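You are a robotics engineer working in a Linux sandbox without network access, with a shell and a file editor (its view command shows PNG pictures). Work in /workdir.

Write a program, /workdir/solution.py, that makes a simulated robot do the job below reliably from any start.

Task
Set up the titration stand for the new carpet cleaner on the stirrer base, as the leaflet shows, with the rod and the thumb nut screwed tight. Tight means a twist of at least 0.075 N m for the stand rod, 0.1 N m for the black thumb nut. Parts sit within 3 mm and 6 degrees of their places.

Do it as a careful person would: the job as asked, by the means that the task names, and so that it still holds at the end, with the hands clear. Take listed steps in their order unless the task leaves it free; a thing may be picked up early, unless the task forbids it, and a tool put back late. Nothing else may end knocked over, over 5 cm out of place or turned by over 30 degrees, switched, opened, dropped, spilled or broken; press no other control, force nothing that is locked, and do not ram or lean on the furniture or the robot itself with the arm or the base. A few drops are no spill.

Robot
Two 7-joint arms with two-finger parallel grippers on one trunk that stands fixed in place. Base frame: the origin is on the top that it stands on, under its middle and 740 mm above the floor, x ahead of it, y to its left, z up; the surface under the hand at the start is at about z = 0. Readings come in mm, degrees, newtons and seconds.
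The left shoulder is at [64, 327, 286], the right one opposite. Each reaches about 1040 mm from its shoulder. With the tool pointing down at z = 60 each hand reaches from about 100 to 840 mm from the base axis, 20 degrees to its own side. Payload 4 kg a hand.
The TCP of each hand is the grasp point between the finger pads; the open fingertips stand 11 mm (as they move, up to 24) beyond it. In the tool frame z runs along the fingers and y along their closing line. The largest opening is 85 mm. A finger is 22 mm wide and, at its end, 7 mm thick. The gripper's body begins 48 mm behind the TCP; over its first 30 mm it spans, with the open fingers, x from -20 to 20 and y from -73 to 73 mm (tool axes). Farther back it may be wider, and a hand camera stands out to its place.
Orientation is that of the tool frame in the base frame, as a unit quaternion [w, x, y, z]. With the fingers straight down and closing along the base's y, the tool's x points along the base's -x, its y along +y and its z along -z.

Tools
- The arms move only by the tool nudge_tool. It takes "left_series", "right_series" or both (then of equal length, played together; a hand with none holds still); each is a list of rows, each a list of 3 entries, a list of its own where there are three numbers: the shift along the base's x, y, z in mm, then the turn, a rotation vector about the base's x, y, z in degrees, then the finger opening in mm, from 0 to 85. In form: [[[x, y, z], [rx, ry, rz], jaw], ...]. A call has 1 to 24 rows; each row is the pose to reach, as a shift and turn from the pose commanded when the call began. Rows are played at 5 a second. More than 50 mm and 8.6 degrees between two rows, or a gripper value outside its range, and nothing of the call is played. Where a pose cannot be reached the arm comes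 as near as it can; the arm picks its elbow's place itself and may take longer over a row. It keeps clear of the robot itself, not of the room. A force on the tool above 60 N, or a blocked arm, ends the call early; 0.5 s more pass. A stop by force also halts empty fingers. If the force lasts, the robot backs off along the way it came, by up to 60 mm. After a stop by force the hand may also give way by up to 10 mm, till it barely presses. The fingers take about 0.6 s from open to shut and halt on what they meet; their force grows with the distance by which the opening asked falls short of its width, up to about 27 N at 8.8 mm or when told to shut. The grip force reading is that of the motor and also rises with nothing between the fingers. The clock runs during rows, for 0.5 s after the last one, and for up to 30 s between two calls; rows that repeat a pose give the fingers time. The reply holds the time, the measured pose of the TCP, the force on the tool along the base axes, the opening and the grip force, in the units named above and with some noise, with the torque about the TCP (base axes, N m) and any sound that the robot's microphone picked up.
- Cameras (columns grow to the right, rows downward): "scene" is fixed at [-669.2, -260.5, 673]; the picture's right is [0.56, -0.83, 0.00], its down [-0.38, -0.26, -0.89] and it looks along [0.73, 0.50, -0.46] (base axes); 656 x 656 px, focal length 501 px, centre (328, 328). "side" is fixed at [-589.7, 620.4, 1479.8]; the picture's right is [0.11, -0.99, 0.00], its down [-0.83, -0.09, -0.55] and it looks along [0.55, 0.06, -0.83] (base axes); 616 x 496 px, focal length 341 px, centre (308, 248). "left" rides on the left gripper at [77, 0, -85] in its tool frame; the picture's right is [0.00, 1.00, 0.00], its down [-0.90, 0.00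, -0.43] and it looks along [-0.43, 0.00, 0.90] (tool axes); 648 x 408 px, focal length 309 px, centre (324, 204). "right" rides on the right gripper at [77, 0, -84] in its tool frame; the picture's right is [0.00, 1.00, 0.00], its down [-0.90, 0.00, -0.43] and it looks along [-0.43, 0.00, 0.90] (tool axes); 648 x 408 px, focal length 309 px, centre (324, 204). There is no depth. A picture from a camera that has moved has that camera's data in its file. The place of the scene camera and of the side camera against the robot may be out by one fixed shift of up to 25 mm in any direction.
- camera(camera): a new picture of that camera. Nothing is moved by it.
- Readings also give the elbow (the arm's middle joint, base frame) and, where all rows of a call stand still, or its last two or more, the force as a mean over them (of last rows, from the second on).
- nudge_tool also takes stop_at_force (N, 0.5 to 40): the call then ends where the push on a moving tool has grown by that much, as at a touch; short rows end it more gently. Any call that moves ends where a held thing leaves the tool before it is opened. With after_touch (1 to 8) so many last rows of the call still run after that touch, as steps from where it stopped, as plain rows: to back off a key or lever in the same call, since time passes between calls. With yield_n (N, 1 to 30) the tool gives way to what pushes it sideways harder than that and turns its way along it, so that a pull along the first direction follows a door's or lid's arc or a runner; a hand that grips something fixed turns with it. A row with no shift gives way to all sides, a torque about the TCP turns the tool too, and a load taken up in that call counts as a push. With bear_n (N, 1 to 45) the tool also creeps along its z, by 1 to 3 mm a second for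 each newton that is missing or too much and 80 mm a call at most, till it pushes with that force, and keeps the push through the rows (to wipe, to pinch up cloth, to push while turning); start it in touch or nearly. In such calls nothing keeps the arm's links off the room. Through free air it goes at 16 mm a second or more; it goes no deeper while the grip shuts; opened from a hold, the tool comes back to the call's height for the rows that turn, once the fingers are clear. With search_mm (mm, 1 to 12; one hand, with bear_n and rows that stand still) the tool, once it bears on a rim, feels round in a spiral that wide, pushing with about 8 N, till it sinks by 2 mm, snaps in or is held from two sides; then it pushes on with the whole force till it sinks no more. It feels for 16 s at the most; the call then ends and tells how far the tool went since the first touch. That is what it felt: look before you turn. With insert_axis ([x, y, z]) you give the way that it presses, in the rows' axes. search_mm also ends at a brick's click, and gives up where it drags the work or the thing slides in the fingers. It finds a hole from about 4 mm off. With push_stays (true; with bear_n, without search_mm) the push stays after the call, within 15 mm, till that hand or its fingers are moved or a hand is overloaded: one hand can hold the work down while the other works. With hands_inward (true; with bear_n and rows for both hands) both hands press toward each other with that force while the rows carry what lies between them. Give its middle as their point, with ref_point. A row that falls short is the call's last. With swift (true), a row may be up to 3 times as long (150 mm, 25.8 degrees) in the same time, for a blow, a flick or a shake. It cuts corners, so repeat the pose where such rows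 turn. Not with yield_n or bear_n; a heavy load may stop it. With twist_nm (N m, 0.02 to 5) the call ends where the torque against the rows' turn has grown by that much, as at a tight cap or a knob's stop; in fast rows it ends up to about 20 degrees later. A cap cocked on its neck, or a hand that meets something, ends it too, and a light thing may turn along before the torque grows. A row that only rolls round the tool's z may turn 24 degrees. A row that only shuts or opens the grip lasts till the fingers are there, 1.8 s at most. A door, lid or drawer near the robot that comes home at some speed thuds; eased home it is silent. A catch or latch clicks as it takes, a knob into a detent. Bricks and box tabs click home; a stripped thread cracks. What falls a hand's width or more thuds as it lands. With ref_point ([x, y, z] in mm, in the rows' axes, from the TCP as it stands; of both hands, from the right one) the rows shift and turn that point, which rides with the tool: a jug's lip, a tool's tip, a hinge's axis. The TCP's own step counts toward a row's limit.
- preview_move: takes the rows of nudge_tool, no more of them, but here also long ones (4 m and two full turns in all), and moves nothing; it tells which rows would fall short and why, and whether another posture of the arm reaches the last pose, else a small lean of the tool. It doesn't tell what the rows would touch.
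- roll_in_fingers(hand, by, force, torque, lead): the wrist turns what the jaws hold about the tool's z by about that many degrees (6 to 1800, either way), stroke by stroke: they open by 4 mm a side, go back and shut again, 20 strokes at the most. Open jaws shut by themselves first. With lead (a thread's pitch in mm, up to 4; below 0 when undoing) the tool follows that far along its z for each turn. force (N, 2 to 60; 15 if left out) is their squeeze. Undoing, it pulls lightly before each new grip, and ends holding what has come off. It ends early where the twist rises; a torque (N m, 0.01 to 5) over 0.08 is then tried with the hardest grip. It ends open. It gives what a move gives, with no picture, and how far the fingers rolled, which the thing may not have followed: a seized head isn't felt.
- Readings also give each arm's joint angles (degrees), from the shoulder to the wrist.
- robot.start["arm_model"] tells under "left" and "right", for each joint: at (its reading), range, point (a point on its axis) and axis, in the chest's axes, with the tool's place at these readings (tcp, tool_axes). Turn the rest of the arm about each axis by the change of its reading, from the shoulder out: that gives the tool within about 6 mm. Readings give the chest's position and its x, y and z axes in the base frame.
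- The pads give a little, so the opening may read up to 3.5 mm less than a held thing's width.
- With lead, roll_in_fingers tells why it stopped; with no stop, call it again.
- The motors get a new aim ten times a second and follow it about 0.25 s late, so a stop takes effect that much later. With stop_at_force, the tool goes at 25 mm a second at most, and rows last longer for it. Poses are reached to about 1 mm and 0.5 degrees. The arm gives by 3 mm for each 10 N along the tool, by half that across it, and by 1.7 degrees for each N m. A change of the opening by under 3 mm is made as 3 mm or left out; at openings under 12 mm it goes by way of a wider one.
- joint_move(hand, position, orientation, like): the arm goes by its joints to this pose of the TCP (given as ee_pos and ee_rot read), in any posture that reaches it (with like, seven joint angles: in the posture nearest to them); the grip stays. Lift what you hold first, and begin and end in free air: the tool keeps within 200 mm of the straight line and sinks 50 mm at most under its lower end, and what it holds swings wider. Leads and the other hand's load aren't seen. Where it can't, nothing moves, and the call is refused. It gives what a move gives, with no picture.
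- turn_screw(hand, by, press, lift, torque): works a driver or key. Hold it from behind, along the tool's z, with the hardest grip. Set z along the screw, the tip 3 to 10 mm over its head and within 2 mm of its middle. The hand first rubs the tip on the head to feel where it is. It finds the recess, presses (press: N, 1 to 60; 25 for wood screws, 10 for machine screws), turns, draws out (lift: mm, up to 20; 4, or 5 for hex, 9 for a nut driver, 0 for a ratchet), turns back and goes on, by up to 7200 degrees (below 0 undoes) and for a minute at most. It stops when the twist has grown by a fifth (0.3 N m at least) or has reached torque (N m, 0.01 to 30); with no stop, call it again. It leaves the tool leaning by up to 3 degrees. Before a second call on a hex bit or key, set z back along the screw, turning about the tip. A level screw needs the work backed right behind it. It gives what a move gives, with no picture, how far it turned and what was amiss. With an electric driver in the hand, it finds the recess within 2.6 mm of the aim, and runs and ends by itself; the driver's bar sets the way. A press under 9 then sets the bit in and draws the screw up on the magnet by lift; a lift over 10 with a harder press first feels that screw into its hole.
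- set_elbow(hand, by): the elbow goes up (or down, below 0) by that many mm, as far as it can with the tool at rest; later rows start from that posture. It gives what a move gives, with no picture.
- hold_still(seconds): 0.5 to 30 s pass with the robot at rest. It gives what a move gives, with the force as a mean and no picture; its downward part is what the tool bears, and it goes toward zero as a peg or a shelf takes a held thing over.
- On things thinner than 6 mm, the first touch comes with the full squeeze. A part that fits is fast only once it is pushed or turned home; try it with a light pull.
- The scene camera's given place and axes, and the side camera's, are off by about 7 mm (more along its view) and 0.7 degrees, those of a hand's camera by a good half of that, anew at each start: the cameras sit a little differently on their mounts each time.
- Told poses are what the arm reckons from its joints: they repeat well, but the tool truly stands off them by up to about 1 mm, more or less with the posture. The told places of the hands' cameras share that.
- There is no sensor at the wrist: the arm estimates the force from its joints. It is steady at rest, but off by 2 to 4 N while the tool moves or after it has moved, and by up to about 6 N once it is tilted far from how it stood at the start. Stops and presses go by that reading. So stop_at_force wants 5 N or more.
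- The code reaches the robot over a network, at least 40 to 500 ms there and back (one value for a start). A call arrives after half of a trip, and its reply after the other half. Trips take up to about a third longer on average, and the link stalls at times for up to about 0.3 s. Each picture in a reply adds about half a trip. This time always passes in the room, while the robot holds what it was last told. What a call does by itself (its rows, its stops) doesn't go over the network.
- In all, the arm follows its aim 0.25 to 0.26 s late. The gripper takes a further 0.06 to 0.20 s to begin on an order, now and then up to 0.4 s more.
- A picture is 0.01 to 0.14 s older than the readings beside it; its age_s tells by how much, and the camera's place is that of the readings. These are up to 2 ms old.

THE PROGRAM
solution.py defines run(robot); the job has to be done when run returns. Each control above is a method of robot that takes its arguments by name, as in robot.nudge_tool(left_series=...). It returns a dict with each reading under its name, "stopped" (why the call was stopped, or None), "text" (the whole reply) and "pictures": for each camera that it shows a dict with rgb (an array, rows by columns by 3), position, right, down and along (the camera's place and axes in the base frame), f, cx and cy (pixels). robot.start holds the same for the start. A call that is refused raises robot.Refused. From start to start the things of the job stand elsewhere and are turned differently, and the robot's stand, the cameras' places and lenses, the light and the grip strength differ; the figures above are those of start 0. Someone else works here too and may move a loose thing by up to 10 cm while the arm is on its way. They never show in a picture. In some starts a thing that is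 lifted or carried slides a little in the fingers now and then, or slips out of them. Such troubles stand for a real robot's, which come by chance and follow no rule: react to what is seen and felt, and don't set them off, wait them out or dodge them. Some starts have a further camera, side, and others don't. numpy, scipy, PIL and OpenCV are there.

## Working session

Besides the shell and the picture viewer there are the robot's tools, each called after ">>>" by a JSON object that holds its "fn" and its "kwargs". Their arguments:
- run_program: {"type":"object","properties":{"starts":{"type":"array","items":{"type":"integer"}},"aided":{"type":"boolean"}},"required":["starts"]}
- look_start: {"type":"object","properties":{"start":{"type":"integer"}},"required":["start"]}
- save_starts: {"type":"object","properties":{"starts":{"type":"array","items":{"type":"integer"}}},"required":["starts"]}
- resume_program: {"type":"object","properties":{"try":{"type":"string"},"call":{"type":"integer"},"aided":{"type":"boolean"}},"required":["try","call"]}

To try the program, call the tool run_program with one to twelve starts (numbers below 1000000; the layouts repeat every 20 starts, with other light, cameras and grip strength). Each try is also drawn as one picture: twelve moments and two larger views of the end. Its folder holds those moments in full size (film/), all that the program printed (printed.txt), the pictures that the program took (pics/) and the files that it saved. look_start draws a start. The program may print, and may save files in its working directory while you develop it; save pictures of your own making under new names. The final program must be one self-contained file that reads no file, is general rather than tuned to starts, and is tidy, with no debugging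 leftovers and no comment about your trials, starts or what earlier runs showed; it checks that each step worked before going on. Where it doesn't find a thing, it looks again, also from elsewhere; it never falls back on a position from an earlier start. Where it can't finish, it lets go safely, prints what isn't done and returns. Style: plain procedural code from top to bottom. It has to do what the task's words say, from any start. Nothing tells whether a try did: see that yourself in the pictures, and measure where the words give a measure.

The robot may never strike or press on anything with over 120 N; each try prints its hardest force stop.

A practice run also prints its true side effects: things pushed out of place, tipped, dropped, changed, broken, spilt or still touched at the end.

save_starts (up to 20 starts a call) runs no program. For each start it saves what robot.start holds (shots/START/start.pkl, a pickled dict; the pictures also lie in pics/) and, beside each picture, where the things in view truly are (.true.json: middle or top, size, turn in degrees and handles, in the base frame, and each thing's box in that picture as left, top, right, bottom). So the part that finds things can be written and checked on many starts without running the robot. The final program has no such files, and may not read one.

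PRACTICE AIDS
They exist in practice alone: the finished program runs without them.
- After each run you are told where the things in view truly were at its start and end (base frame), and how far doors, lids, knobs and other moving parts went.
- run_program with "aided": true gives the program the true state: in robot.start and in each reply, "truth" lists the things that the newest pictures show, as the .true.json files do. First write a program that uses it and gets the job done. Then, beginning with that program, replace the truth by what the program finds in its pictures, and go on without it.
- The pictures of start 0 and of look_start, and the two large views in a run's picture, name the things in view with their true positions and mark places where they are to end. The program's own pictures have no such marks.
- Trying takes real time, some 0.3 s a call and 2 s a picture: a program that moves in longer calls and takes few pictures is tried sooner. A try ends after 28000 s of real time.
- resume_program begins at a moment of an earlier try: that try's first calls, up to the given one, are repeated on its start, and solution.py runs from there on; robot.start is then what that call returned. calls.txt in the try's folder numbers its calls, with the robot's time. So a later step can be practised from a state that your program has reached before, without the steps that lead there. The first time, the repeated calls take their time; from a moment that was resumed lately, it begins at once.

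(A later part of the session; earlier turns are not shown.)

```bash
cd /workdir; cat dev/src/10_shapes.py dev/src/20_kit.py
```

```text
"""Set up the titration stand on the stirrer base, as the leaflet shows.

Lengths are in mm, angles in degrees, poses are 4 x 4 matrices in the robot's base frame.
A thing's own frame has its origin under its middle, with z up. The stand's frame has x to
the right and y to the back, as seen from the front of the stirrer base.
"""
import heapq

import cv2
import numpy as np
from scipy.spatial.transform import Rotation

HANDS = ("left", "right")
UP = np.array([0.0, 0.0, 1.0])


class Trouble(Exception):
    """A step did not work out."""


# ---------------------------------------------------------------- poses and solids

def turn(axis, angle):
    """Pose (or poses) turned about axis 0, 1 or 2."""
    a = np.radians(angle)
    pose = np.zeros(np.shape(a) + (4, 4)) + np.eye(4)
    i, j = (axis + 1) % 3, (axis + 2) % 3
    pose[..., i, i] = pose[..., j, j] = np.cos(a)
    pose[..., j, i] = np.sin(a)
    pose[..., i, j] = -np.sin(a)
    return pose


def at(x=0.0, y=0.0, z=0.0, yaw=0.0):
    pose = turn(2, yaw)
    pose[:3, 3] = x, y, z
    return pose


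def offset(change):
    """The pose for a shift and a rotation vector."""
    pose = at(*change[:3])
    pose[:3, :3] = cv2.Rodrigues(np.radians(np.array(change[3:6], float)))[0]
    return pose


def raised(pose, height):
    return at(z=height) @ pose


def apply(pose, points):
    return np.asarray(points, float) @ np.swapaxes(pose[..., :3, :3], -1, -2) + (
        pose[:3, 3] if pose.ndim == 2 else pose[..., None, :3, 3])


def heading(pose):
    return np.degrees(np.arctan2(pose[1, 0], pose[0, 0]))


def is_lying(pose):
    return bool(pose[2, 2] < 0.7)


def wrapped(angles):
    return (angles + 180) % 360 - 180


def step_between(start, end):
    """The shift and the rotation vector that lead from one pose to another."""
    return end[:3, 3] - start[:3, 3], Rotation.from_matrix(end[:3, :3] @ start[:3, :3].T).as_rotvec(degrees=True)


def apart(one, another):
    """The distance and the angle between two poses."""
    return np.linalg.norm(step_between(one, another), axis=1)


def unit(vectors):
    return vectors / (np.linalg.norm(vectors, axis=-1, keepdims=True) + 1e-9)


def box(width, depth, bottom, top, x=0.0, y=0.0, corner=0.0, wall=0.0):
    """A solid: its centre's pose, half sizes, corner radius and, for a tube, wall thickness."""
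    return at(x, y, (bottom + top) / 2), np.array([width, depth, top - bottom]) / 2, corner, wall


def cylinder(radius, bottom, top, x=0.0, y=0.0, wall=0.0):
    return box(2 * radius, 2 * radius, bottom, top, x, y, radius, wall)


def link(start, end, radius):
    """A cylinder between two points."""
    start, end = np.asarray(start, float), np.asarray(end, float)
    pose = at(*start)
    pose[:3, :3] = Rotation.align_vectors([unit(end - start)], [UP])[0].as_matrix()
    return placed(pose, [cylinder(radius, 0, np.linalg.norm(end - start))])[0]


def placed(pose, solids):
    return [(pose @ solid[0],) + solid[1:] for solid in solids]


def distance(points, solids, limit=100.0):
    """Signed distance from each point to the nearest solid, up to the limit."""
    flat = points.reshape(-1, 3)
    nearest = np.full(len(flat), limit)
    low, high = flat.min(0) - limit, flat.max(0) + limit
    for pose, half, corner, wall in solids:
        reach = np.abs(pose[:3, :3]) @ half
        if np.any(pose[:3, 3] + reach < low) or np.any(pose[:3, 3] - reach > high):
            continue
        x, y, z = np.abs(pose[:3, :3].T @ (flat - pose[:3, 3]).T) - (half - [corner, corner, 0])[:, None]
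        side = np.sqrt(np.maximum(x, 0) ** 2 + np.maximum(y, 0) ** 2) + np.minimum(np.maximum(x, y), 0) - corner
        if wall:
            side = np.abs(side + wall / 2) - wall / 2
        outside = np.sqrt(np.maximum(side, 0) ** 2 + np.maximum(z, 0) ** 2)
        np.minimum(nearest, outside + np.minimum(np.maximum(side, z), 0), out=nearest)
    return nearest.reshape(points.shape[:-1])


def clearance(poses, balls, solids):
    """Least gap between the solids and the balls (x, y, z, radius), for each pose of the balls."""
    return (distance(apply(poses, balls[:, :3]), solids) - balls[:, 3]).min(-1)


def balls_of(solids):
    """Balls that roughly fill the solids."""
    balls = []
    for pose, half, _, _ in solids:
        radius = min(half.min(), 12.0)
        steps = [np.linspace(radius - h, h - radius, int(np.ceil((h - radius) / max(radius, 6))) + 1) for h in half]
        centres = apply(pose, np.stack(np.meshgrid(*steps), -1).reshape(-1, 3))
        balls.append(np.c_[centres, np.full(len(centres), radius)])
    return np.vstack(balls)


# ---------------------------------------------------------------- the kit

ROD_Y, RING_Y, BURETTE_Y = 70.35, -19.9, -1.7
CUP_X, CUP_Y = 58.0, -62.9
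DECK = 45.0
RACK_TOP = 94.0
ROOM_BEHIND = 400.0
THREAD = 6.0        # how far over its seat a screwed part stands before it is turned

STAND = [box(160, 190, 0, DECK),
         cylinder(35, DECK, DECK + 13, y=RING_Y, wall=5),
         cylinder(17.1, DECK, DECK + 17, CUP_X, CUP_Y, wall=3),
         cylinder(17.1, DECK, DECK + 17, -CUP_X, CUP_Y, wall=3),
         cylinder(3, DECK, 151, y=29.1),
         cylinder(3, DECK, DECK + 13, y=ROD_Y),
         box(26, 14, 8, 36, 50, -102)]
RACK = [box(260, 40, 0, RACK_TOP), box(260, 60, 0, 6)]
LEAFLET = [box(420, 193, 0, 6, y=96.5)] + placed(turn(0, -27.0), [box(420, 120, 0, 297, y=60)])
# In the stand's frame: the wall behind it, and the corner beyond the rack, where other things are kept.
BOUNDS = [box(4000, 400, 0, 2000, y=ROOM_BEHIND + 200), box(400, 200, 0, 190, x=660, y=ROOM_BEHIND - 100)]
VIAL = dict(solids=[cylinder(12.5, 1, 46.7), cylinder(11.5, 52.7, 66)],
            width=25, grips=[(0, 48)], lying=[(25, 46), (25, 10)], same=(0,))

# For each part, in the leaflet's order:
#   solids; width between the fingers; grips, as (y, z) in the part, the best first;
#   lying: the grips for when it has fallen over, as (width, z);
#   closing: the directions in which the fingers may close, if not any;
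#   seat: its place on the stand; on: the part that carries it, if not the stand itself;
#   same: the turns about its z that leave it looking the same, if not any;
#   slot: its place in the rack; torque: how hard it is screwed down.
PARTS = {
    "stand rod": dict(
        solids=[cylinder(6, 0, 157), cylinder(3, 157, 182)],
        width=12, grips=[(0, 137)], lying=[(12, 105), (12, 145), (12, 60), (12, 12)],
        seat=at(0, ROD_Y, DECK), slot=at(-100, 0, 6), torque=0.11),
    "long red spacer": dict(
        solids=[cylinder(11.9, 0, 81.3)],
        width=23.5, grips=[(0, 68)], lying=[(23.5, 68), (23.5, 40), (23.5, 8)],
        seat=at(0, ROD_Y, DECK)),
    "beaker": dict(
        solids=[cylinder(30, 0, 81, wall=2)],
        width=60, grips=[(0, 70)], lying=[(60, 65), (60, 40), (60, 12)],
        closing=np.array([0, 1, 2, 5, 6, 7, 8, 9, 12, 13]) * 360 / 14,
        seat=at(0, RING_Y, DECK), same=(0,)),
    "stir bar": dict(
        solids=[box(29, 8, 0, 8, corner=4)],
        width=8, grips=[(0, 4)], closing=(0, 180),
        seat=at(0, RING_Y, DECK + 4), same=(0, 180)),
    "electrode head": dict(
        solids=[box(58.2, 135.3, 0, 20.3)],
        width=58, grips=[(26, 10), (12, 10), (0, 10), (-15, 10)], closing=(90, 270),
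        seat=at(0, 18.75, 126), same=(0,)),
    "temperature probe": dict(
        solids=[cylinder(2, 0, 82), cylinder(6.7, 82, 120.5), cylinder(3.6, 120.5, 128.7)],
        width=14, grips=[(0, 108)], lying=[(14, 106), (14, 118), (14, 86)],
        seat=at(15.6, -28.8, 66), on="electrode head", slot=at(100, 0, 14)),
    "pH electrode": dict(
        solids=[cylinder(6, 0, 85), cylinder(8.6, 85, 123), cylinder(4.8, 123, 134)],
        width=17.6, grips=[(0, 112)], lying=[(17.6, 110), (17.6, 121), (12, 65), (12, 20)],
        seat=at(-14.3, -28.3, 62), on="electrode head", slot=at(50, 0, 10)),
    "short black spacer": dict(
        solids=[cylinder(11.9, 0, 49)],
        width=23.5, grips=[(0, 36)], lying=[(23.5, 36), (23.5, 8)],
        seat=at(0, ROD_Y, 146)),
    "burette": dict(
        solids=[cylinder(3, 0, 37), cylinder(7.4, 37, 55), cylinder(10.1, 77.7, 84.6), box(3.9, 12, 40, 49, y=12.3),
                cylinder(5.9, 55, 164)],
        width=12, grips=[(0, 146)], lying=[(12, 105), (12, 130), (12, 157)],
        seat=at(0, BURETTE_Y, 110), on="electrode head", same=(0,), slot=at(-50, 0, 58)),
    "burette arm": dict(
        solids=[box(30, 102, 0, 12)],
        width=30, grips=[(0, 6), (14, 6), (-14, 6), (28, 6), (-28, 6)], closing=(90, 270),
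        seat=at(0, 34.35, 195), on="electrode head", same=(0, 180)),
    "thumb nut": dict(
        solids=[cylinder(14.9, 0, 20.2)],
        width=29.5, grips=[(0, 18), (0, 25)], lying=[(29.5, 16)],
        seat=at(0, ROD_Y, 207), torque=0.14),
    "funnel": dict(
        solids=[cylinder(3, 0, 20), cylinder(11, 20, 39), cylinder(18.2, 38.6, 48.1)],
        width=36, grips=[(0, 44)], lying=[(36, 44)],
        seat=at(0, BURETTE_Y, 254), on="electrode head", slot=at(0, 0, 74)),
    "yellow vial": dict(**VIAL, seat=at(CUP_X, CUP_Y, DECK)),
    "green vial": dict(**VIAL, seat=at(-CUP_X, CUP_Y, DECK)),
}
VIALS = ["yellow vial", "green vial"]
SHAPES = {"stand": STAND, "rack": RACK, "leaflet": LEAFLET, **{name: part["solids"] for name, part in PARTS.items()}}

# What the program knows at the moment.
world = {}      # name -> pose of each thing that has been found and is not in a hand
seated = []     # the parts that are on the stand
lost = []       # the things that have to be looked for; their poses are only guesses
mishaps = []    # hand and tool pose of each grip that has gone wrong
state = {}      # the robot, its last readings, and for each hand its aim, jaw, load and calibration


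def height_of(name):
    return max(pose[2, 3] + half[2] for pose, half, _, _ in SHAPES[name])


def middle_of(name):
    return apply(world[name], [0, 0, height_of(name) / 2])


def seat_of(name):
    carrier = PARTS[name].get("on")
    if carrier in seated:
        return world[carrier] @ np.linalg.inv(PARTS[carrier]["seat"]) @ PARTS[name]["seat"]
    return world["stand"] @ PARTS[name]["seat"]


def turned_like(name, pose, model):
    """Of the poses in which a part looks the same, the one that is turned most like the model."""
    yaw = heading(np.linalg.inv(pose) @ model)
    return pose @ turn(2, min(PARTS[name].get("same", [yaw]), key=lambda same: abs(wrapped(same - yaw))))
```

```bash
cd /workdir; cat dev/src/30_body.py dev/src/40_move.py
```

```text
# ---------------------------------------------------------------- the robot's body

SHOULDER = {"left": np.array([60.0, 330.0, 286.0]), "right": np.array([60.0, -330.0, 286.0])}
SIGNS = {"left": np.array([-1, 1, 1, 1, 1, 1, 1]), "right": np.array([1, 1, -1, 1, -1, 1, -1])}
UPPER_ARM, FOREARM, WRIST = 420.8, 314.4, 309.5
LOWEST = np.array([-175, -126, -175, 2, -175, -117, -175])
HIGHEST = np.array([175, 126, 175, 145, 175, 117, 175])
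SWIVELS = np.array([0.0, -15, 15, -30, 30, -50, 50])
DOWN = turn(1, 180.0)
CAMERA = np.array([77.0, 0.0, -85.0])

TABLE = [box(4000, 4000, -100, 0)]
TRUNK = [cylinder(50.5, 0, 46), box(68, 68, 46, 88, corner=8), box(204, 54, 88, 105, x=-28, corner=7),
         link([0, 0, 110], [-165, 0, 840], 20), cylinder(70, 820, 1200, x=-160)]
TRUNK += [cylinder(52, 0, 340, *SHOULDER[hand][:2]) for hand in HANDS]
PALM = np.array(
    [(x, y, -60, 12) for x in (-8, 8) for y in (-26, -9, 9, 26)]
    + [(0, y, -84, 24) for y in (-30, 0, 30)]
    + [(0, 0, -z, 40) for z in (120, 150, 185, 225, 265)]
    + [(-45, y, -z, 14) for y in (-6, 6) for z in (96, 111)]
    + [(x, y, -z, 12) for x in (73, 90) for y in (-6, 6) for z in (94, 107)] + [(55, 0, -120, 18)]
    + [(x, y, -155, 18) for x in (42, 66) for y in (-29, 0, 29)], float)


def finger_reach(opening):
    """How far the fingertips stand beyond the TCP."""
    return np.sqrt(57.15 ** 2 - (opening / 2 - 5.5) ** 2) - 32.85


def fingers(opening):
    """Balls that fill both fingers with their linkages, in the tool's frame."""
    tip, inner = finger_reach(opening), opening / 2
    balls = [(x, inner + 3.5, tip - back, 3.5) for x in (-7.5, 0, 7.5) for back in (3.5, 10, 17)]
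    balls += [(x, inner + 6, tip - back, 6) for x in (-6, 6) for back in (25, 34)]
    for share in np.linspace(0, 1, 4):
        y, z = (1 - share) * np.array([inner + 21, tip - 52]) + share * np.array([56 + opening / 12, -72])
        balls += [(-9, y, z, 10), (9, y, z, 10)]
    return np.vstack([balls, np.array(balls) * [1, -1, 1, 1]])


def forward(hand, joints):
    """Elbow, wrist and tool pose for joint angles (one set or many)."""
    angles = np.moveaxis(np.asarray(joints, float) * SIGNS[hand], -1, 0)
    elbow = at(*SHOULDER[hand]) @ turn(2, angles[0]) @ turn(1, angles[1]) @ turn(2, angles[2]) @ at(z=UPPER_ARM)
    wrist = elbow @ turn(1, angles[3]) @ at(z=FOREARM)
    tool = wrist @ turn(2, angles[4]) @ turn(1, angles[5]) @ turn(2, angles[6]) @ at(z=WRIST, yaw=180)
    return elbow[..., :3, 3], wrist[..., :3, 3], tool


def zyz_angles(frames):
    first = np.arctan2(frames[..., 1, 2], frames[..., 0, 2])
    second = np.arccos(np.clip(frames[..., 2, 2], -1, 1))
    third = np.arctan2(frames[..., 2, 1], -frames[..., 2, 0])
    return np.degrees(np.stack([first, second, third], -1))


def postures(hand, poses, swivels=SWIVELS):
    """Joint angles for tool poses, for each swivel of the elbow away from straight up."""
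    poses = poses[..., None, :, :]
    wrist = poses[..., :3, 3] - WRIST * poses[..., :3, 2] - SHOULDER[hand]
    span = np.linalg.norm(wrist, axis=-1, keepdims=True)
    along = wrist / span
    above = unit(UP - along * along[..., 2:])
    swivel = np.radians(swivels)[:, None] + 1e-4
    out = above * np.cos(swivel) + np.cross(along, above) * np.sin(swivel)
    cosine = np.clip((UPPER_ARM ** 2 + span ** 2 - FOREARM ** 2) / (2 * UPPER_ARM * span), -1, 1)
    upper = along * cosine + out * np.sqrt(1 - cosine ** 2)
    lower = unit(wrist - UPPER_ARM * upper)
    hinge = np.cross(out, along)
    shoulder = zyz_angles(np.stack([np.cross(hinge, upper), hinge, upper], -1))
    shoulder = np.where(np.abs(shoulder[..., 2:]) > 90, wrapped(shoulder * [1, -1, 1] + 180 * np.array([1, 0, 1])), shoulder)
    bend = np.degrees(np.arccos(np.clip((upper * lower).sum(-1, keepdims=True), -1, 1)))
    forearm = np.stack([np.cross(hinge, lower), hinge, lower], -2)
    return np.concatenate([shoulder, bend, zyz_angles(forearm @ poses[..., :3, :3] * [-1, -1, 1])], -1) * SIGNS[hand]


def arm_gap(hand, joints, balls, solids):
    """Least gap from the arm's links to the solids, and from the hand to its own upper arm."""
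    elbow, wrist, tool = forward(hand, joints)
    upper = SHOULDER[hand] + (elbow - SHOULDER[hand])[..., None, :] * np.linspace(0.45, 1, 5)[:, None]
    lower = elbow[..., None, :] + (wrist - elbow)[..., None, :] * np.linspace(0.2, 1, 5)[:, None]
    gap = distance(np.concatenate([upper, lower], -2), solids, 200.0).min(-1) - 58
    points = apply(tool, balls[:, :3]) - SHOULDER[hand]
    axis = unit(elbow - SHOULDER[hand])[..., None, :]
    points = points - axis * np.clip((points * axis).sum(-1, keepdims=True), 0, UPPER_ARM)
    return np.minimum(gap, (np.linalg.norm(points, axis=-1) - balls[:, 3]).min(-1) - 55)


def posture_costs(hand, poses, solids):
    """How awkward each posture is: near a limit, elbow swung out, or close to something."""
    joints = postures(hand, poses)
    room = np.minimum(joints - LOWEST, HIGHEST - joints) - [5, 5, 5, 0, 5, 5, 12]
    room[..., 3] = np.minimum(joints[..., 3] - 18, 143 - joints[..., 3])
    cost = np.exp(-np.maximum(room, 0) / 7).sum(-1) * 2 + (SWIVELS / 35) ** 2 + (joints[..., 6] / 220) ** 2
    usable = room.min(-1) > 0
    if usable.any():
        gap = arm_gap(hand, joints[usable], PALM[::2], solids)
        cost[usable] += np.where(gap > 12, 3 * np.exp(-np.maximum(gap, 0) / 35), np.inf)
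    return joints, np.where(usable, cost, np.inf)


def other(hand):
    return HANDS[hand == "left"]


def arm_solids(hand, joints):
    elbow, wrist, tool = forward(hand, joints)
    return [link(SHOULDER[hand], elbow + 45 * unit(elbow - SHOULDER[hand]), 58),
            link(elbow, wrist + 45 * unit(wrist - elbow), 55)] + placed(
        tool, [cylinder(50, -WRIST, -100), box(160, 150, -175, -45, x=22), box(44, 150, -45, 25)])


def obstacles(without=()):
    """The solids of the trunk, the bounds of the work space and everything on the table."""
    solids = list(TRUNK)
    if "stand" in world:
        solids += placed(world["stand"], BOUNDS)
    for name, pose in world.items():
        if name not in without:
            solids += placed(pose, SHAPES[name])
    return solids


# ---------------------------------------------------------------- moving

CLUTTER = 85.0      # no loose part stands higher than this
DETOURS = [apply(turn(2, bearing), [out, 0, up])
           for bearing in np.arange(0.0, 360, 45) for out, up in ((70, 30), (130, 120), (220, 60), (220, 240))]


def measured(hand):
    readings = state["readings"]
    w, x, y, z = readings[hand + "_ee_rot"]
    pose = at(*(readings[hand + "_ee_pos"] + state[hand]["shift"]))
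    pose[:3, :3] = Rotation.from_quat([x, y, z, w]).as_matrix()
    return pose


def joints_of(hand):
    return np.array(state["readings"][hand + "_joint angles"])


def opening_of(hand):
    return state["readings"][hand + "_opening"]


def check_arrival(hand, goal):
    off, askew = apart(measured(hand), goal)
    if state["readings"]["stopped"] or off > 6 or askew > 3:
        state[hand]["aim"] = measured(hand)
        note("  arrival", hand, off, askew, state["readings"]["stopped"], state["readings"]["text"][:400])  # dev
        raise Trouble(state["readings"]["stopped"] or f"the {hand} hand did not get where it was sent")
    state[hand]["aim"] = goal


def slide(hand, goal, jaw=None, step=40.0, hold=0, force=None):
    """Move in a straight line. With a force the move ends at a touch; tells whether it did."""
    arm = state[hand]
    arm["jaw"] = arm["jaw"] if jaw is None else float(jaw)
    shift, twist = step_between(arm["aim"], goal)
    count = int(np.ceil(max(np.linalg.norm(shift) / step, np.linalg.norm(twist) / 8.4, 1)))
    if count + hold > 24:
        part_way = arm["aim"] @ offset(np.r_[shift @ arm["aim"][:3, :3], twist @ arm["aim"][:3, :3]] * 20 / count)
        return slide(hand, part_way, step=step * 1.001, force=force) or slide(hand, goal, None, step, hold, force)
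    shares = list(np.arange(1, count + 1) / count) + [1.0] * hold
    rows = [[(shift * share).tolist(), (twist * share).tolist(), arm["jaw"]] for share in shares]
    options = {} if force is None else {"stop_at_force": force}
    state["readings"] = state["robot"].nudge_tool(**{hand + "_series": rows}, **options)
    left = (goal[:3, 3] - measured(hand)[:3, 3]) @ unit(shift)
    if force is not None and (state["readings"]["stopped"] or left > 3):
        arm["aim"] = at(*(-left * unit(shift))) @ goal if state["readings"]["stopped"] else goal
        if apart(arm["aim"], measured(hand))[0] > 1.2 and state["readings"]["stopped"]:
            arm["aim"] = measured(hand)
        return True
    check_arrival(hand, goal)
    return False


def rise(hand, height, step=25.0):
    slide(hand, raised(state[hand]["aim"], height), step=step)


def set_jaw(hand, opening, hold=1):
    slide(hand, state[hand]["aim"], jaw=opening, hold=hold)


def hand_balls(hand):
    """Balls that fill the hand and what it holds, in the tool's frame."""
    balls = [PALM, fingers(max(opening_of(hand), 0))]
    if state[hand]["load"]:
        name, pose = state[hand]["load"]
        balls.append(balls_of(placed(pose, SHAPES[name])))
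    return np.vstack(balls)


def surroundings(hand):
    return obstacles() + arm_solids(other(hand), joints_of(other(hand)))


def is_free(hand, start, end, balls, solids, needs):
    """Whether the arm stays clear on the direct way between two postures.

    Near each end the gaps may be as small as they are there; they must grow with the distance.
    """
    corners = apply(forward(hand, np.linspace(start, end, 9))[2], [[0, 0, 100], [100, 0, -90]])
    length = np.linalg.norm(np.diff(corners, axis=0), axis=-1).max(-1).sum()
    joints = np.linspace(start, end, int(length / 14) + 2)
    gaps = gaps_at(hand, joints, balls, solids)
    way = np.linspace(0, length, len(joints))[:, None] * 0.1
    return np.all(gaps >= np.minimum(needs[2], np.minimum(needs[0] + way, needs[1] + way[::-1]) - 3))


def gaps_at(hand, joints, balls, solids):
    """For each posture: the hand's gap to the solids, the arm's, and the hand's height over the clutter."""
    tools = forward(hand, joints)[2]
    lowest = (apply(tools, balls[:, :3])[..., 2] - balls[:, 3]).min(-1)
    return np.stack([clearance(tools, balls, solids), arm_gap(hand, joints, PALM[::2], solids),
                     lowest - state["clutter"]], -1)


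def route(hand, target, margin, detours):
    """Postures that lead to the target posture through free air, or None. Detours are shifts from either end to try."""
    solids, balls = surroundings(hand), hand_balls(hand)
    nodes = np.array([joints_of(hand), target])
    wanted = np.array([margin, margin, 15.0])
    vias = []
    for joints in nodes:
        tool = forward(hand, joints)[2]
        inward = unit((SHOULDER[hand] - tool[:3, 3]) * [1, 1, 0])
        shifts = [inward * back + UP * up for up, back in ((60, 0), (140, 0), (230, 0), (140, 120), (260, 120))]
        vias += [at(*shift) @ tool for shift in shifts + detours]
        facing = at(*SHOULDER[hand][:2], 0, np.degrees(np.arctan2(-inward[1], -inward[0])))
        roll = np.clip(joints[6] * SIGNS[hand][6], -150, 150)
        vias += [facing @ at(out, 0, up, 180) @ DOWN @ turn(2, roll) for out, up in ((250, 440), (340, 510))]
    joints, costs = posture_costs(hand, np.array(vias), solids)
    vias = joints[np.arange(len(vias)), costs.argmin(-1)][np.isfinite(costs.min(-1))]
    if len(vias):
        nodes = np.vstack([nodes, vias[np.all(gaps_at(hand, vias, balls, solids) > 0.6 * wanted, axis=-1)]])
    gaps = gaps_at(hand, nodes, balls, solids)
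    effort = np.linalg.norm((nodes[:, None] - nodes) * [1, 1, 0.6, 1, 0.4, 0.4, 0.3], axis=-1) + 20 * (1 - np.eye(len(nodes)))
    queue, reached = [(0.0, 0.0, [0])], set()
    while queue:
        _, spent, path = heapq.heappop(queue)
        here = path[-1]
        if here in reached or (here and not is_free(
                hand, nodes[path[-2]], nodes[here], balls, solids, (gaps[path[-2]], gaps[here], wanted))):
            continue
        if here == 1:
            return nodes[path]
        reached.add(here)
        for onward in set(range(len(nodes))) - reached:
            total = spent + effort[here, onward]
            heapq.heappush(queue, (total + effort[onward, 1], total, path + [onward]))
    return None


def swing(hand, start, end, goal):
    """Go by the joints, in halves where the tool would stray far from the straight line."""
    points = forward(hand, np.linspace(start, end, 9))[2][:, :3, 3]
    stray = np.linalg.norm(points - np.linspace(points[0], points[-1], 9), axis=1).max()
    if stray > 130 or points[:, 2].min() < points[[0, -1], 2].min() - 25:
        middle = (start + end) / 2
        swing(hand, start, middle, forward(hand, middle)[2])
        swing(hand, middle, end, goal)
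        return
    x, y, z, w = Rotation.from_matrix(goal[:3, :3]).as_quat().tolist()
    try:
        state["readings"] = state["robot"].joint_move(
            hand=hand, position=(goal[:3, 3] - state[hand]["shift"]).tolist(), orientation=[w, x, y, z], like=end.tolist())
    except state["robot"].Refused as refusal:
        raise Trouble(f"the {hand} arm cannot move there: {refusal}") from None
    check_arrival(hand, goal)


def travel(hand, goal, swivel=None):
    """Bring the tool to a pose through free air."""
    if swivel is None:
        joints, costs = posture_costs(hand, goal[None], surroundings(hand))
        if not np.isfinite(costs.min()):
            raise Trouble(f"a place is out of the {hand} hand's reach")
        swivel = SWIVELS[costs.argmin()]
    for margin, detours in ((30.0, []), (18.0, []), (10.0, []), (18.0, DETOURS), (10.0, DETOURS)):
        path = route(hand, postures(hand, goal, np.array([swivel]))[0], margin, detours)
        if path is not None:
            break
    else:
        raise Trouble(f"the {hand} arm finds no free way")
    for i in range(1, len(path)):
        swing(hand, path[i - 1], path[i], goal if i == len(path) - 1 else forward(hand, path[i])[2])


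def near_shoulder(hand, bearing, out, up, lean=0.0, roll=0.0):
    """A tool pose on a bearing from the shoulder; unrolled, the camera is on the far side."""
    return at(*SHOULDER[hand][:2], 0, bearing) @ at(out, 0, up) @ turn(1, -lean) @ turn(2, 180 + roll) @ DOWN


def bearing_to(hand, pose):
    x, y = pose[:2, 3] - SHOULDER[hand][:2]
    return np.degrees(np.arctan2(y, x))


def rest_pose(hand):
    """Where a hand waits: swung outward from the stand, as far as the wall allows."""
    outward = 1 if hand == "left" else -1
    for away in range(0, 140, 5):
        pose = near_shoulder(hand, bearing_to(hand, world["stand"]) + outward * away, 270, 400)
        if (np.linalg.inv(world["stand"]) @ pose)[1, 3] > ROOM_BEHIND - 150:
            break
    return pose


def park(hand):
    pose = rest_pose(hand)
    if np.linalg.norm(measured(hand)[:3, 3] - pose[:3, 3]) > 30:
        travel(hand, pose, 0.0)


def draw_in(hand):
    """Lift the hand and bring it close to its shoulder."""
    rise(hand, max(0.0, 380 - state[hand]["aim"][2, 3]))
    close = state[hand]["aim"].copy()
    close[:3, 3] = near_shoulder(hand, bearing_to(hand, close), 250, 400)[:3, 3]
    slide(hand, close)
```

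```bash
cd /workdir; cat dev/src/50_plan.py dev/src/55_looks.py dev/src/60_sight.py
```

```text
# ---------------------------------------------------------------- choosing grips

TILTS = np.array([0.0] + [side * tilt for tilt in (6, 12, 18, 24, 36, 48, 60, 72, 84) for side in (1, -1)])
YAWS = np.arange(0.0, 360, 15)
BAR_DROP = 40.0     # the fingers reach no deeper into the beaker


def grip_on(width, point, yaw, tilt, pose=np.eye(4)):
    """The tool's pose in a part's frame, drawn back far enough for the fingertips to clear what the part rests on."""
    grip = at(0, *point, yaw) @ turn(1, -tilt) @ DOWN
    across, sideways, along, level = np.abs((pose @ grip)[2] - [0, 0, 0, 0.0 if is_lying(pose) else pose[2, 3]])
    depth = (level - 1.8 - 11 * across - (width / 2 + 12) * sideways) / max(along, 0.1)
    return grip @ at(z=np.clip(depth, 16 * sideways - 3, 12) - finger_reach(width))


def free_height(name, pose, solids):
    """How far a part must be over this pose to be clear of everything on its way up."""
    heights = np.arange(20.0, 320, 5)
    gaps = clearance(np.array([raised(pose, h) for h in heights]), balls_of(SHAPES[name]), solids)
    tight = np.nonzero(gaps < 6)[0]
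    return max(40.0, heights[tight[-1]] + 16) if len(tight) else 40.0


def stroke_costs(poses, width, opening, height, solids, own):
    """For each hand, the cost of each tool pose with the straight way up from it, and the best swivel."""
    jaws = np.vstack([fingers(width), fingers(opening)])
    from_above = (np.abs(poses[..., 2, 1]) < 0.55) & (poses[..., 2, 2] < 0) & (clearance(poses, jaws, TABLE) > 1)
    gap = np.where(from_above, clearance(poses, PALM, TABLE + own), 0)
    for level in np.arange(0, height + 12, 12):
        free = gap > 1.5
        if free.any():
            gap[free] = np.minimum(gap[free], clearance(raised(poses[free], level), np.vstack([PALM, jaws]), solids))
    free = gap > 1.5
    costs, swivels = {}, {}
    for hand in HANDS:
        costs[hand], swivels[hand] = np.full(gap.shape, np.inf), np.zeros(gap.shape)
        if free.any():
            around = solids + arm_solids(other(hand), postures(other(hand), rest_pose(other(hand)))[0])
            low_joints, low = posture_costs(hand, poses[free], around)
            high_joints, high = posture_costs(hand, raised(poses[free], height), around)
            cost = np.where(np.abs(high_joints - low_joints)[..., 4:].max(-1) < 60, (low + high) / 2, np.inf)
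            costs[hand][free] = cost.min(-1) + 10 * np.exp(-gap[free] / 4) + np.exp(-gap[free] / 15)
            for pose in [pose for user, pose in mishaps if user == hand]:
                costs[hand] += 3 * np.exp(-(((poses - pose)[..., :3, :] / [0.6, 0.6, 0.6, 40]) ** 2).sum((-1, -2)))
            swivels[hand][free] = SWIVELS[cost.argmin(-1)]
    return costs, swivels


def plan_move(name, goal, same, without=None):
    """Choose the hand and the grip with which a part goes from where it is to the goal, or give None."""
    part, start, solids = PARTS[name], world[name], obstacles(without=[name, without])
    yaws, points = np.array(part.get("closing", YAWS), float), [(part["width"], point) for point in part["grips"]]
    if is_lying(start):
        yaws = YAWS + np.round(np.degrees(np.arctan2(start[2, 1], start[2, 0])))
        points = [(width, (0, z)) for width, z in part["lying"]]
    turned = (yaws[None, :] - yaws[:, None]) % 360
    allowed = np.where(np.isin(turned, same), 0, np.inf) if same else 0
    top = apply(start, balls_of(part["solids"])[:, :3])[:, 2].max() + 12
    leaning = (TILTS / (11 if name == "stir bar" else 46)) ** 2 + (TILTS != 0) * 0.5
    best = dict(cost=np.inf)
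    for rank, (width, point) in enumerate(points):
        grip_level = apply(start, [0, *point])[2]
        above = max(top + 45, CLUTTER + 30) - grip_level
        lift = max(free_height(name, start, solids), above, CLUTTER + 15 - start[2, 3])
        hover = max(free_height(name, goal, solids), height_of(name) - point[1] + 45, CLUTTER + 15 - goal[2, 3])
        grips = np.array([[grip_on(width, point, yaw, tilt, start) for yaw in yaws] for tilt in TILTS])
        puts = stroke_costs(goal @ grips, width, width + 8, hover, solids, placed(goal, part["solids"]))
        for spare, penalty in ((18, 1.5 * rank), (8, 1.5 * rank + 2)):
            if best["cost"] < penalty + 3:
                continue
            picks = stroke_costs(start @ grips, width, width + spare, lift, solids, placed(start, part["solids"]))
            slant = (np.degrees(np.arccos(-(start @ grips)[..., 2, 2].clip(-1, 1))) / 28) ** 2
            slant += 12 * np.abs((start @ grips)[..., 2, 1]) + leaning[:, None] * (not is_lying(goal)) + penalty
            for hand in HANDS:
                total = (picks[0][hand] + slant)[:, :, None] + puts[0][hand][:, None, :] + allowed
                t, i, j = np.unravel_index(total.argmin(), total.shape)
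                if total[t, i, j] < best["cost"]:
                    best = dict(cost=total[t, i, j], hand=hand, grip=grips[t, i], turn=turned[i, j], width=width,
                                opening=width + spare, low=top + 15 - grip_level, above=above, lift=lift,
                                hover=hover, swivels=(picks[1][hand][t, i], puts[1][hand][t, j]))
                    best.update(tilt=TILTS[t], point=point)  # dev
    return best if np.isfinite(best["cost"]) else None


def plan_to_seat(name, without=None):
    goal = raised(seat_of(name), BAR_DROP if name == "stir bar" else 0)
    return plan_move(name, goal, PARTS[name].get("same"), without)


def free_places(name):
    """Places on the table beside the stand with room all round, the roomiest first."""
    places = np.array([world["stand"] @ at(x, y) for x in range(-400, 251, 50) for y in range(-200, 151, 50)])
    room = np.minimum(distance(places[:, :3, 3] + 30 * UP, obstacles(without=[name]), 130.0),
                      distance(places[:, :3, 3] + 150 * UP, obstacles(without=[name]), 130.0))
    far = np.linalg.norm(places[:, :2, 3] - world["stand"][:2, 3], axis=1)
    return places[np.argsort(far / 12 - room)[:6]]


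def resting_places(name):
    """Where a part can be set down for a while: upright in its slot or on the table, else lying as it does."""
    places = free_places(name)
    upright = [world["rack"] @ PARTS[name]["slot"]] if "slot" in PARTS[name] else list(places)
    centred = at(*-middle_of(name)[:2]) @ world[name]
    return upright + [at(*place[:3, 3], yaw) @ centred for place in places[:4] for yaw in (0, 60, -60) if is_lying(centred)]


def plan_making_way(name):
    """With no grip that leads to the seat: a move of the part itself, or of a neighbour, to another place."""
    loose = {name} | {thing for thing in LOOSE if thing not in seated}
    for mover in sorted(loose, key=lambda thing: apart(world[thing], world[name])[0])[:4]:
        if mover == name or plan_to_seat(name, without=mover):
            for place in resting_places(mover):
                plan = apart(place, world[mover])[0] > 20 and plan_move(mover, place, (0,) if is_lying(place) else None)
                if plan:
                    return mover, plan, place
    raise Trouble(f"no grip on the {name} was found")


# ---------------------------------------------------------------- how the things look

def rim(solid, level=1):
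    """The closed line round a solid's top (level 1) or bottom (level -1)."""
    pose, half, corner, _ = solid
    angles = np.radians(np.arange(2.5, 363, 5))
    out = np.c_[np.cos(angles), np.sin(angles)]
    return apply(pose, np.c_[np.sign(out) * (half[:2] - corner) + out * corner, np.full(len(out), level * half[2])])


def circle(radius, z, x=0.0, y=0.0):
    return rim(cylinder(radius, z, z, x, y))


def row(x, y, z, count=8):
    """Points on a line; each coordinate is one value or a pair for the two ends."""
    return np.stack([np.linspace(*np.resize(value, 2), count) for value in (x, y, z)], -1)


def arc(radius, z, first, last, bulge=0.0):
    """Points on an arc round the z axis, which may bulge out into a spout on the x axis."""
    angles = np.arange(first, last + 1, 2.5)
    radius = radius + bulge * np.clip(1 - np.abs(angles) / 21, 0, 1)
    return np.c_[radius * np.cos(np.radians(angles)), radius * np.sin(np.radians(angles)), np.full(len(angles), z)]


# Brightness, red over green and blue over green (logarithms, against the table's), and how far each may stray.
COLOURS = {
    "table": ((0, 0, 0), (0.6, 0.1, 0.08)),
    "white": ((0.85, 0.18, 0.07), (0.35, 0.14, 0.18)),
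    "grey": ((0.35, 0.16, 0.13), (0.3, 0.1, 0.1)),
    "plain": ((0.3, 0.17, 0.07), (1.5, 0.2, 0.2)),
    "dark": ((-0.65, 0.19, 0.11), (0.65, 0.11, 0.12)),
    "red": ((-0.1, 0.95, -0.07), (0.7, 0.42, 0.3)),
    "orange": ((0, 0.75, -0.65), (0.7, 0.3, 0.35)),
    "yellow": ((0.4, 0.3, -0.85), (0.6, 0.25, 0.55)),
    "green": ((0.1, -0.62, -0.4), (0.7, 0.4, 0.28)),
    "blue": ((0, -0.19, 0.33), (0.7, 0.18, 0.17)),
    "navy": ((-0.3, 0.1, 0.65), (0.7, 0.2, 0.35)),
}


def vial_look(colour, first, last):
    """A vial has a coloured cap, and a plain label whose print runs between two angles."""
    stretches = [("plain", 1, -157.5, -22.5), ("ink", 1, first, last), ("ink", -1, first - 9, first - 1.5),
                 ("ink", 1, first + 1.5, first + 9), ("ink", 1, last - 9, last - 1.5), ("ink", -1, last + 1.5, last + 9)]
    return dict(spots=[(colour, 1, circle(7, 66)), (colour, -0.5, circle(17, 66))], fallen=(90, colour, 55, 64),
                mark=[(kind, weight, np.vstack([arc(12.5, z, start, end) for z in (26.5, 28, 29.5)]))
                      for kind, weight, start, end in stretches])


# For each thing: spots where a colour is expected (weight above 0) or ruled out (below 0), all points of
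# a spot at one height; edges besides those of its solids; and solids, where it looks unlike its shape.
# A round part may have a mark, spots that tell how it is turned about its axis; fallen gives the angle
# at which it lies on the table, and a colour with the stretch of the axis that has it.
LOOKS = {
    "stand": dict(
        spots=[("white", 0.25, rim(box(140, 170, DECK, DECK, corner=70))), ("dark", 0.25, circle(32.3, 57, y=RING_Y)),
               ("yellow", 0.3, circle(15.3, 60, CUP_X, CUP_Y)), ("green", 0.3, circle(15.3, 60, -CUP_X, CUP_Y))],
        solids=[box(159.3, 189.1, 4.3, 44.1), cylinder(35, 46, 57, y=RING_Y, wall=5.4), cylinder(2.95, 46, 148.8, y=29.1),
                cylinder(17.35, 46, 60.8, CUP_X, CUP_Y, wall=4.1), cylinder(17.35, 46, 60.8, -CUP_X, CUP_Y, wall=4.1)],
        lines=[circle(29.6, 57, y=RING_Y), circle(13.2, 60.8, CUP_X, CUP_Y), circle(13.2, 60.8, -CUP_X, CUP_Y)]),
    "rack": dict(
        spots=[("grey", 0.25, row((-120, 120), y, RACK_TOP, 16)) for y in (-15, 15)]
        + [("blue", 0.25, circle(12, 120)), ("navy", 0.2, circle(4, 115, 50)), ("orange", 0.2, circle(3, 115, 100))],
        solids=[box(260, 40, 86, RACK_TOP), RACK[1]]),
    "leaflet": dict(
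        spots=[("white", 0.5, row((-205, 205), 11, 10)), ("white", -0.4, row((-205, 205), -4, 10))]
        + [("white", weight, row(x, (25, 45), 50)) for x, weight in ((-218, -0.2), (-202, 0.25), (202, 0.25), (218, -0.2))],
        solids=[], lines=list(apply(turn(0, -27.0), [row(-210, 0, (0, 297)), row(210, 0, (0, 297)), row((-210, 210), 0, 0)]))),
    "stand rod": dict(
        spots=[("table", weight, circle(radius, z)) for z in (30, 150) for weight, radius in ((-0.5, 3), (0.6, 14))],
        fallen=(90, "plain", 5, 150)),
    "long red spacer": dict(
        spots=[("red", 0.7, circle(9.3, 81)), ("red", 0.3, circle(4, 40)), ("red", -0.5, circle(17, 81))],
        lines=[circle(6.6, 81.3)], fallen=(90, "red", 5, 76)),
    "beaker": dict(
        spots=[("glint", 1, circle(29.9, 80)), ("glint", 0.5, circle(26, 2)),
               ("glint", -0.6, circle(37, 80)), ("glint", -0.6, circle(23, 80))],
        solids=[], lines=[arc(29.9, 80.3, -180, 180, 4.7), circle(26.1, 2)], fallen=(88, "plain", 5, 76),
        mark=[("glint", 1, arc(29.9, 80.3, -12.5, 12.5, 4.7)), ("glint", -1, arc(29.9, 80.3, -12.5, 12.5))]),
    "stir bar": dict(
        spots=[("white", 1, row((-11, 11), 0, 5)), ("white", -1, rim(box(42, 19, 5, 5, corner=9.5)))],
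        solids=[], lines=[np.c_[[15.2, 9.5, -9.5, -15.2, -15.2, -9.5, 9.5, 15.2, 15.2],
                                [0.9, 2.8, 2.8, 0.9, -0.9, -2.8, -2.8, -0.9, 0.9], np.full(9, 4.0)]]),
    "electrode head": dict(
        spots=[("white", 1, rim(box(50, 127, 20, 20))), ("white", -0.6, rim(box(70, 147, 20, 20))),
               ("white", -0.15, circle(3, 20, 0, 51.6)), ("white", -0.15, circle(7.5, 20, -14.3, -47))],
        lines=[circle(radius, 20.3, x, y) for radius, x, y in (
            (6.4, 0, 51.6), (3.3, 0, 10.5), (7.8, 0, -20.5), (10.1, -14.3, -47), (6.3, 15.6, -47.55))]),
    "temperature probe": dict(fallen=(90, "orange", 86, 116)),
    "pH electrode": dict(fallen=(88, "navy", 89, 119)),
    "short black spacer": dict(
        spots=[("dark", 0.7, circle(8, 49)), ("dark", 0.3, circle(6, 15)), ("dark", -0.7, circle(16.5, 49))],
        lines=[circle(6.6, 49)], fallen=(90, "dark", 5, 44)),
    "burette": dict(fallen=(92, "green", 40, 52), mark=[("green", 1, row(0, (10, 17), 44.5)), ("green", -1, row(0, (21, 24), 44.5))]),
    "burette arm": dict(
        spots=[("white", 1, rim(box(23, 95, 12, 12))), ("white", -0.6, rim(box(40, 112, 12, 12))),
               ("white", -0.2, circle(3, 12, 0, 36)), ("white", -0.2, circle(3, 12, 0, -36))],
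        lines=[circle(7.35, 12, 0, 36), circle(7.35, 12, 0, -36)]),
    "thumb nut": dict(
        spots=[("dark", 1, circle(11, 20)), ("dark", -0.8, circle(20, 20))],
        solids=[cylinder(14.9, 6, 20.2), cylinder(10.5, 0, 6)], lines=[circle(3.5, 20.2)], fallen=(90, "dark", 4, 16)),
    "funnel": dict(
        solids=[cylinder(18.2, 38.6, 48.1), cylinder(3, 0, 18)], lines=[circle(16.5, 48.1)], fallen=(67, "blue", 15, 42)),
    "yellow vial": vial_look("yellow", -147.8, -31.5),
    "green vial": vial_look("green", -144.5, -36.2),
}
# The parts whose outline does not show how they are turned about their axis.
ROUND = [name for name, part in PARTS.items() if "same" not in part] + VIALS
MOUNT_FREEDOM = (3, 3, 5, 0.4, 0.4, 0.4)
FLAT = (8, 8, 0, 0, 0, 8)
WIDE, NARROW = (9, 6, 4, 2.5, 1.5), (4, 3, 2, 1.5)
SURE = 0.3


# ---------------------------------------------------------------- fitting outlines to pictures

def spaced(line, pitch):
    """Evenly spaced points on a polyline, with its direction at each (x, y, z, dx, dy, dz)."""
    run = np.r_[0, np.cumsum(np.linalg.norm(np.diff(line, axis=0), axis=1))]
    count = int(np.clip(run[-1] / pitch + 0.37, 4, 100))
    before, after = (np.stack([np.interp((np.arange(count) + share) * run[-1] / count, run, axis) for axis in line.T], -1)
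                     for share in (0.49, 0.51))
    return np.c_[(before + after) / 2, unit(after - before)]


def outline(name, eye):
    """Points on the edges of a thing that can show to an eye, in the thing's frame."""
    look = LOOKS[name]
    lines = list(look.get("lines", []))
    for solid in look.get("solids", SHAPES[name]):
        top, bottom = rim(solid), rim(solid, -1)
        sideways = np.cross(solid[0][:3, 2], solid[0][:3, 3] - eye)
        spread = unit(top - eye) @ sideways
        lines += [top, bottom] + [np.array([top[i], bottom[i]]) for i in (spread.argmin(), spread.argmax())]
    return np.vstack([spaced(line, min(2.0, np.ptp(line, axis=0).max() / 5)) for line in lines])


def take_picture(hand):
    """A picture from a hand's camera, once the arm has settled."""
    state["readings"] = state["robot"].hold_still(seconds=0.5)
    state["last"] = state["robot"].camera(camera=hand); keep(hand); return view_of(hand, state["last"]["pictures"][hand])  # dev
    return view_of(hand, state["robot"].camera(camera=hand)["pictures"][hand])


def view_of(hand, picture):
    pose = at(*picture["position"])
    pose[:3, :3] = Rotation.from_matrix(np.array([picture["right"], picture["down"], picture["along"]]).T).as_matrix()
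    tool = measured(hand)
    balls = np.vstack([PALM[:11], fingers(max(opening_of(hand), 0))])
    screens = arm_solids(hand, joints_of(hand))[:2] + arm_solids(other(hand), joints_of(other(hand)))
    return dict(hand=hand, pose=pose, tool=tool, focal=picture["f"], centre=np.array([picture["cx"], picture["cy"]]) - 0.5,
                image=cv2.GaussianBlur(picture["rgb"].astype(np.float32), (0, 0), 0.7),
                balls=np.c_[apply(tool, balls[:, :3]), balls[:, 3]], screens=screens)


def camera_pose(view, mount=None):
    """Where a picture was taken from. The mount is how far the camera sits off its told place."""
    arm = state[view["hand"]]
    return at(*arm["shift"]) @ view["pose"] @ offset(arm["mount"] if mount is None else mount)


def project(view, points, mount=None):
    local = apply(np.linalg.inv(camera_pose(view, mount)), points)
    return view["centre"] + view["focal"] * local[..., :2] / np.maximum(local[..., 2:], 1e-3)


def sample(image, pixels):
    """The picture's values at a two-dimensional array of pixels."""
    return cv2.remap(image, pixels.astype(np.float32), None, cv2.INTER_LINEAR, borderMode=cv2.BORDER_REPLICATE)


def in_sight(view, points, solids):
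    """Which points lie in the picture and are hidden neither by the solids nor by the robot."""
    eye = camera_pose(view)[:3, 3]
    seen = np.all(np.abs(project(view, points) - view["centre"]) < view["centre"] - 4, axis=-1)
    rays = eye - points
    gaps = view["balls"][:, :3] - eye
    along = np.clip(-unit(rays) @ gaps.T, 0, np.linalg.norm(rays, axis=1, keepdims=True) - 4)
    aside = (gaps ** 2).sum(-1) + along ** 2 + 2 * along * (unit(rays) @ gaps.T)
    seen &= np.all(aside > (view["balls"][:, 3] + 2.5) ** 2, axis=1)
    for solid in solids + view["screens"]:
        pose, half = solid[:2]
        start, way = (points - pose[:3, 3]) @ pose[:3, :3], rays @ pose[:3, :3] + 1e-9
        ends = (-half - start) / way, (half - start) / way
        enter, leave = np.minimum(*ends).max(1).clip(0), np.maximum(*ends).min(1).clip(None, 1)
        hit = seen & (enter < leave)
        if hit.any():
            passing = points[hit] + rays[hit] * np.linspace(enter[hit], leave[hit], 11)[..., None]
            seen[hit] = distance(passing, [solid]).min(0) > -0.25
    return seen


def screens_for(name):
    """The solids that can hide a thing: glass does not."""
    return obstacles(without=[name, "beaker"])


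def find_edges(view, pixels, normals, reach, line_width):
    """Where the picture has an edge (or a bright line) along each normal, and how marked it is."""
    lag = 2 if line_width is None else int(round(2 * line_width))
    steps = np.arange(-int(2 * reach) - 1 - lag, int(2 * reach) + 2 + lag) / 2
    along = normals[:, None, ::-1] * [1, -1]
    profile = sum(sample(view["image"], pixels[:, None] + normals[:, None] * steps[:, None] + along * side)
                  for side in (-1, 0, 1)) / 3
    before, middle, after = profile[:, :-2 * lag], profile[:, lag:-lag], profile[:, 2 * lag:]
    if line_width is None:
        strength = np.linalg.norm(after - before, axis=-1)
    else:
        strength = (middle - (before + after) / 2 - np.abs(after - before) / 4).mean(-1) * 2
    steps = steps[lag + 1:-lag - 1]
    before, middle, after = strength[:, :-2], strength[:, 1:-1], strength[:, 2:]
    peaks = np.where((middle >= before) & (middle > after), middle.clip(0), 0)
    best = np.arange(len(pixels)), (np.sqrt(peaks) * np.exp(-0.5 * (steps / reach) ** 2)).argmax(1)
    fine = (before - after)[best] / np.minimum((before + after - 2 * middle)[best], -1e-6) / 4
    return steps[best[1]] + fine.clip(-0.25, 0.25), peaks[best] / (2.5 + 0.05 * profile.mean((1, 2)))


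def level_frame(name, pose):
    """A level frame in a thing: its own if it stands, one along its axis if it lies."""
    if not is_lying(pose):
        return np.eye(4)
    return np.linalg.inv(pose) @ at(*apply(pose, [0, 0, height_of(name) / 2]), np.degrees(np.arctan2(pose[1, 2], pose[0, 2])))


def fit(name, pose, views, freedom, reaches=WIDE, about=None, calibrate=False):
    """Move a thing until its outline lies on the pictures' edges.

    The freedom tells how far it may be off along and about the axes of a frame in the thing; the
    reaches, in pixels, how far edges are sought in each round. Gives the pose and the share of the
    visible outline that the pictures bear out (nan if it is hidden). Calibrating fits the mount too.
    """
    solids, about = screens_for(name), level_frame(name, pose) if about is None else about
    arm = state[views[0]["hand"]]
    spread = np.r_[freedom, MOUNT_FREEDOM if calibrate else []]
    spread[5] *= name not in ROUND or is_lying(about)
    change = np.r_[np.zeros(6), arm["mount"] if calibrate else []]
    free = np.nonzero(spread)[0]

    def pose_for(trial):
        return pose @ about @ offset(trial) @ np.linalg.inv(about)

    def pixels_of(view, points, trial):
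        return project(view, apply(pose_for(trial), points), trial[6:] if calibrate else None)

    for reach in reaches:
        now, rows, misses, weights = pose_for(change), [], [], []
        for view in views:
            eye = apply(np.linalg.inv(now), camera_pose(view)[:3, 3])
            points = outline(name, eye)
            own = [] if name == "beaker" else placed(now, LOOKS[name].get("solids", SHAPES[name]))
            points = points[in_sight(view, apply(now, points[:, :3]), solids + own)]
            if len(points) < 16:
                continue
            pixels = pixels_of(view, points[:, :3], change)
            normals = unit(pixels_of(view, points[:, :3] + 0.1 * points[:, 3:], change) - pixels)[:, ::-1] * [1, -1]
            width = 1.5 + view["focal"] / np.linalg.norm(eye - [0, 0, 60]) if name == "beaker" else None
            miss, strength = find_edges(view, pixels, normals, reach, width)
            rows.append(np.stack([((pixels_of(view, points[:, :3], change + 0.01 * step) - pixels) * normals).sum(1) / 0.01
                                  for step in np.eye(len(change))[free]], -1))
            misses.append(miss)
            weights.append(np.clip(strength - 0.7, 0, 1))
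        if not rows:
            return pose, np.nan
        rows, misses, weights = np.vstack(rows), np.concatenate(misses), np.concatenate(weights)
        step = np.zeros(len(free))
        for _ in range(8):
            trust = weights / (1 + ((misses - rows @ step) / (reach / 4)) ** 2)
            step = np.linalg.solve(rows.T * trust @ rows + np.diag(spread[free] ** -2.0),
                                   rows.T * trust @ misses - change[free] / spread[free] ** 2)
        change[free] += step
        if calibrate:
            arm["mount"] = change[6:].copy()
    state["res"] = misses - rows @ step, weights  # dev
    return pose_for(change), np.sum(weights * (np.abs(misses - rows @ step) < 1.2)) / (len(weights) + 8)
```

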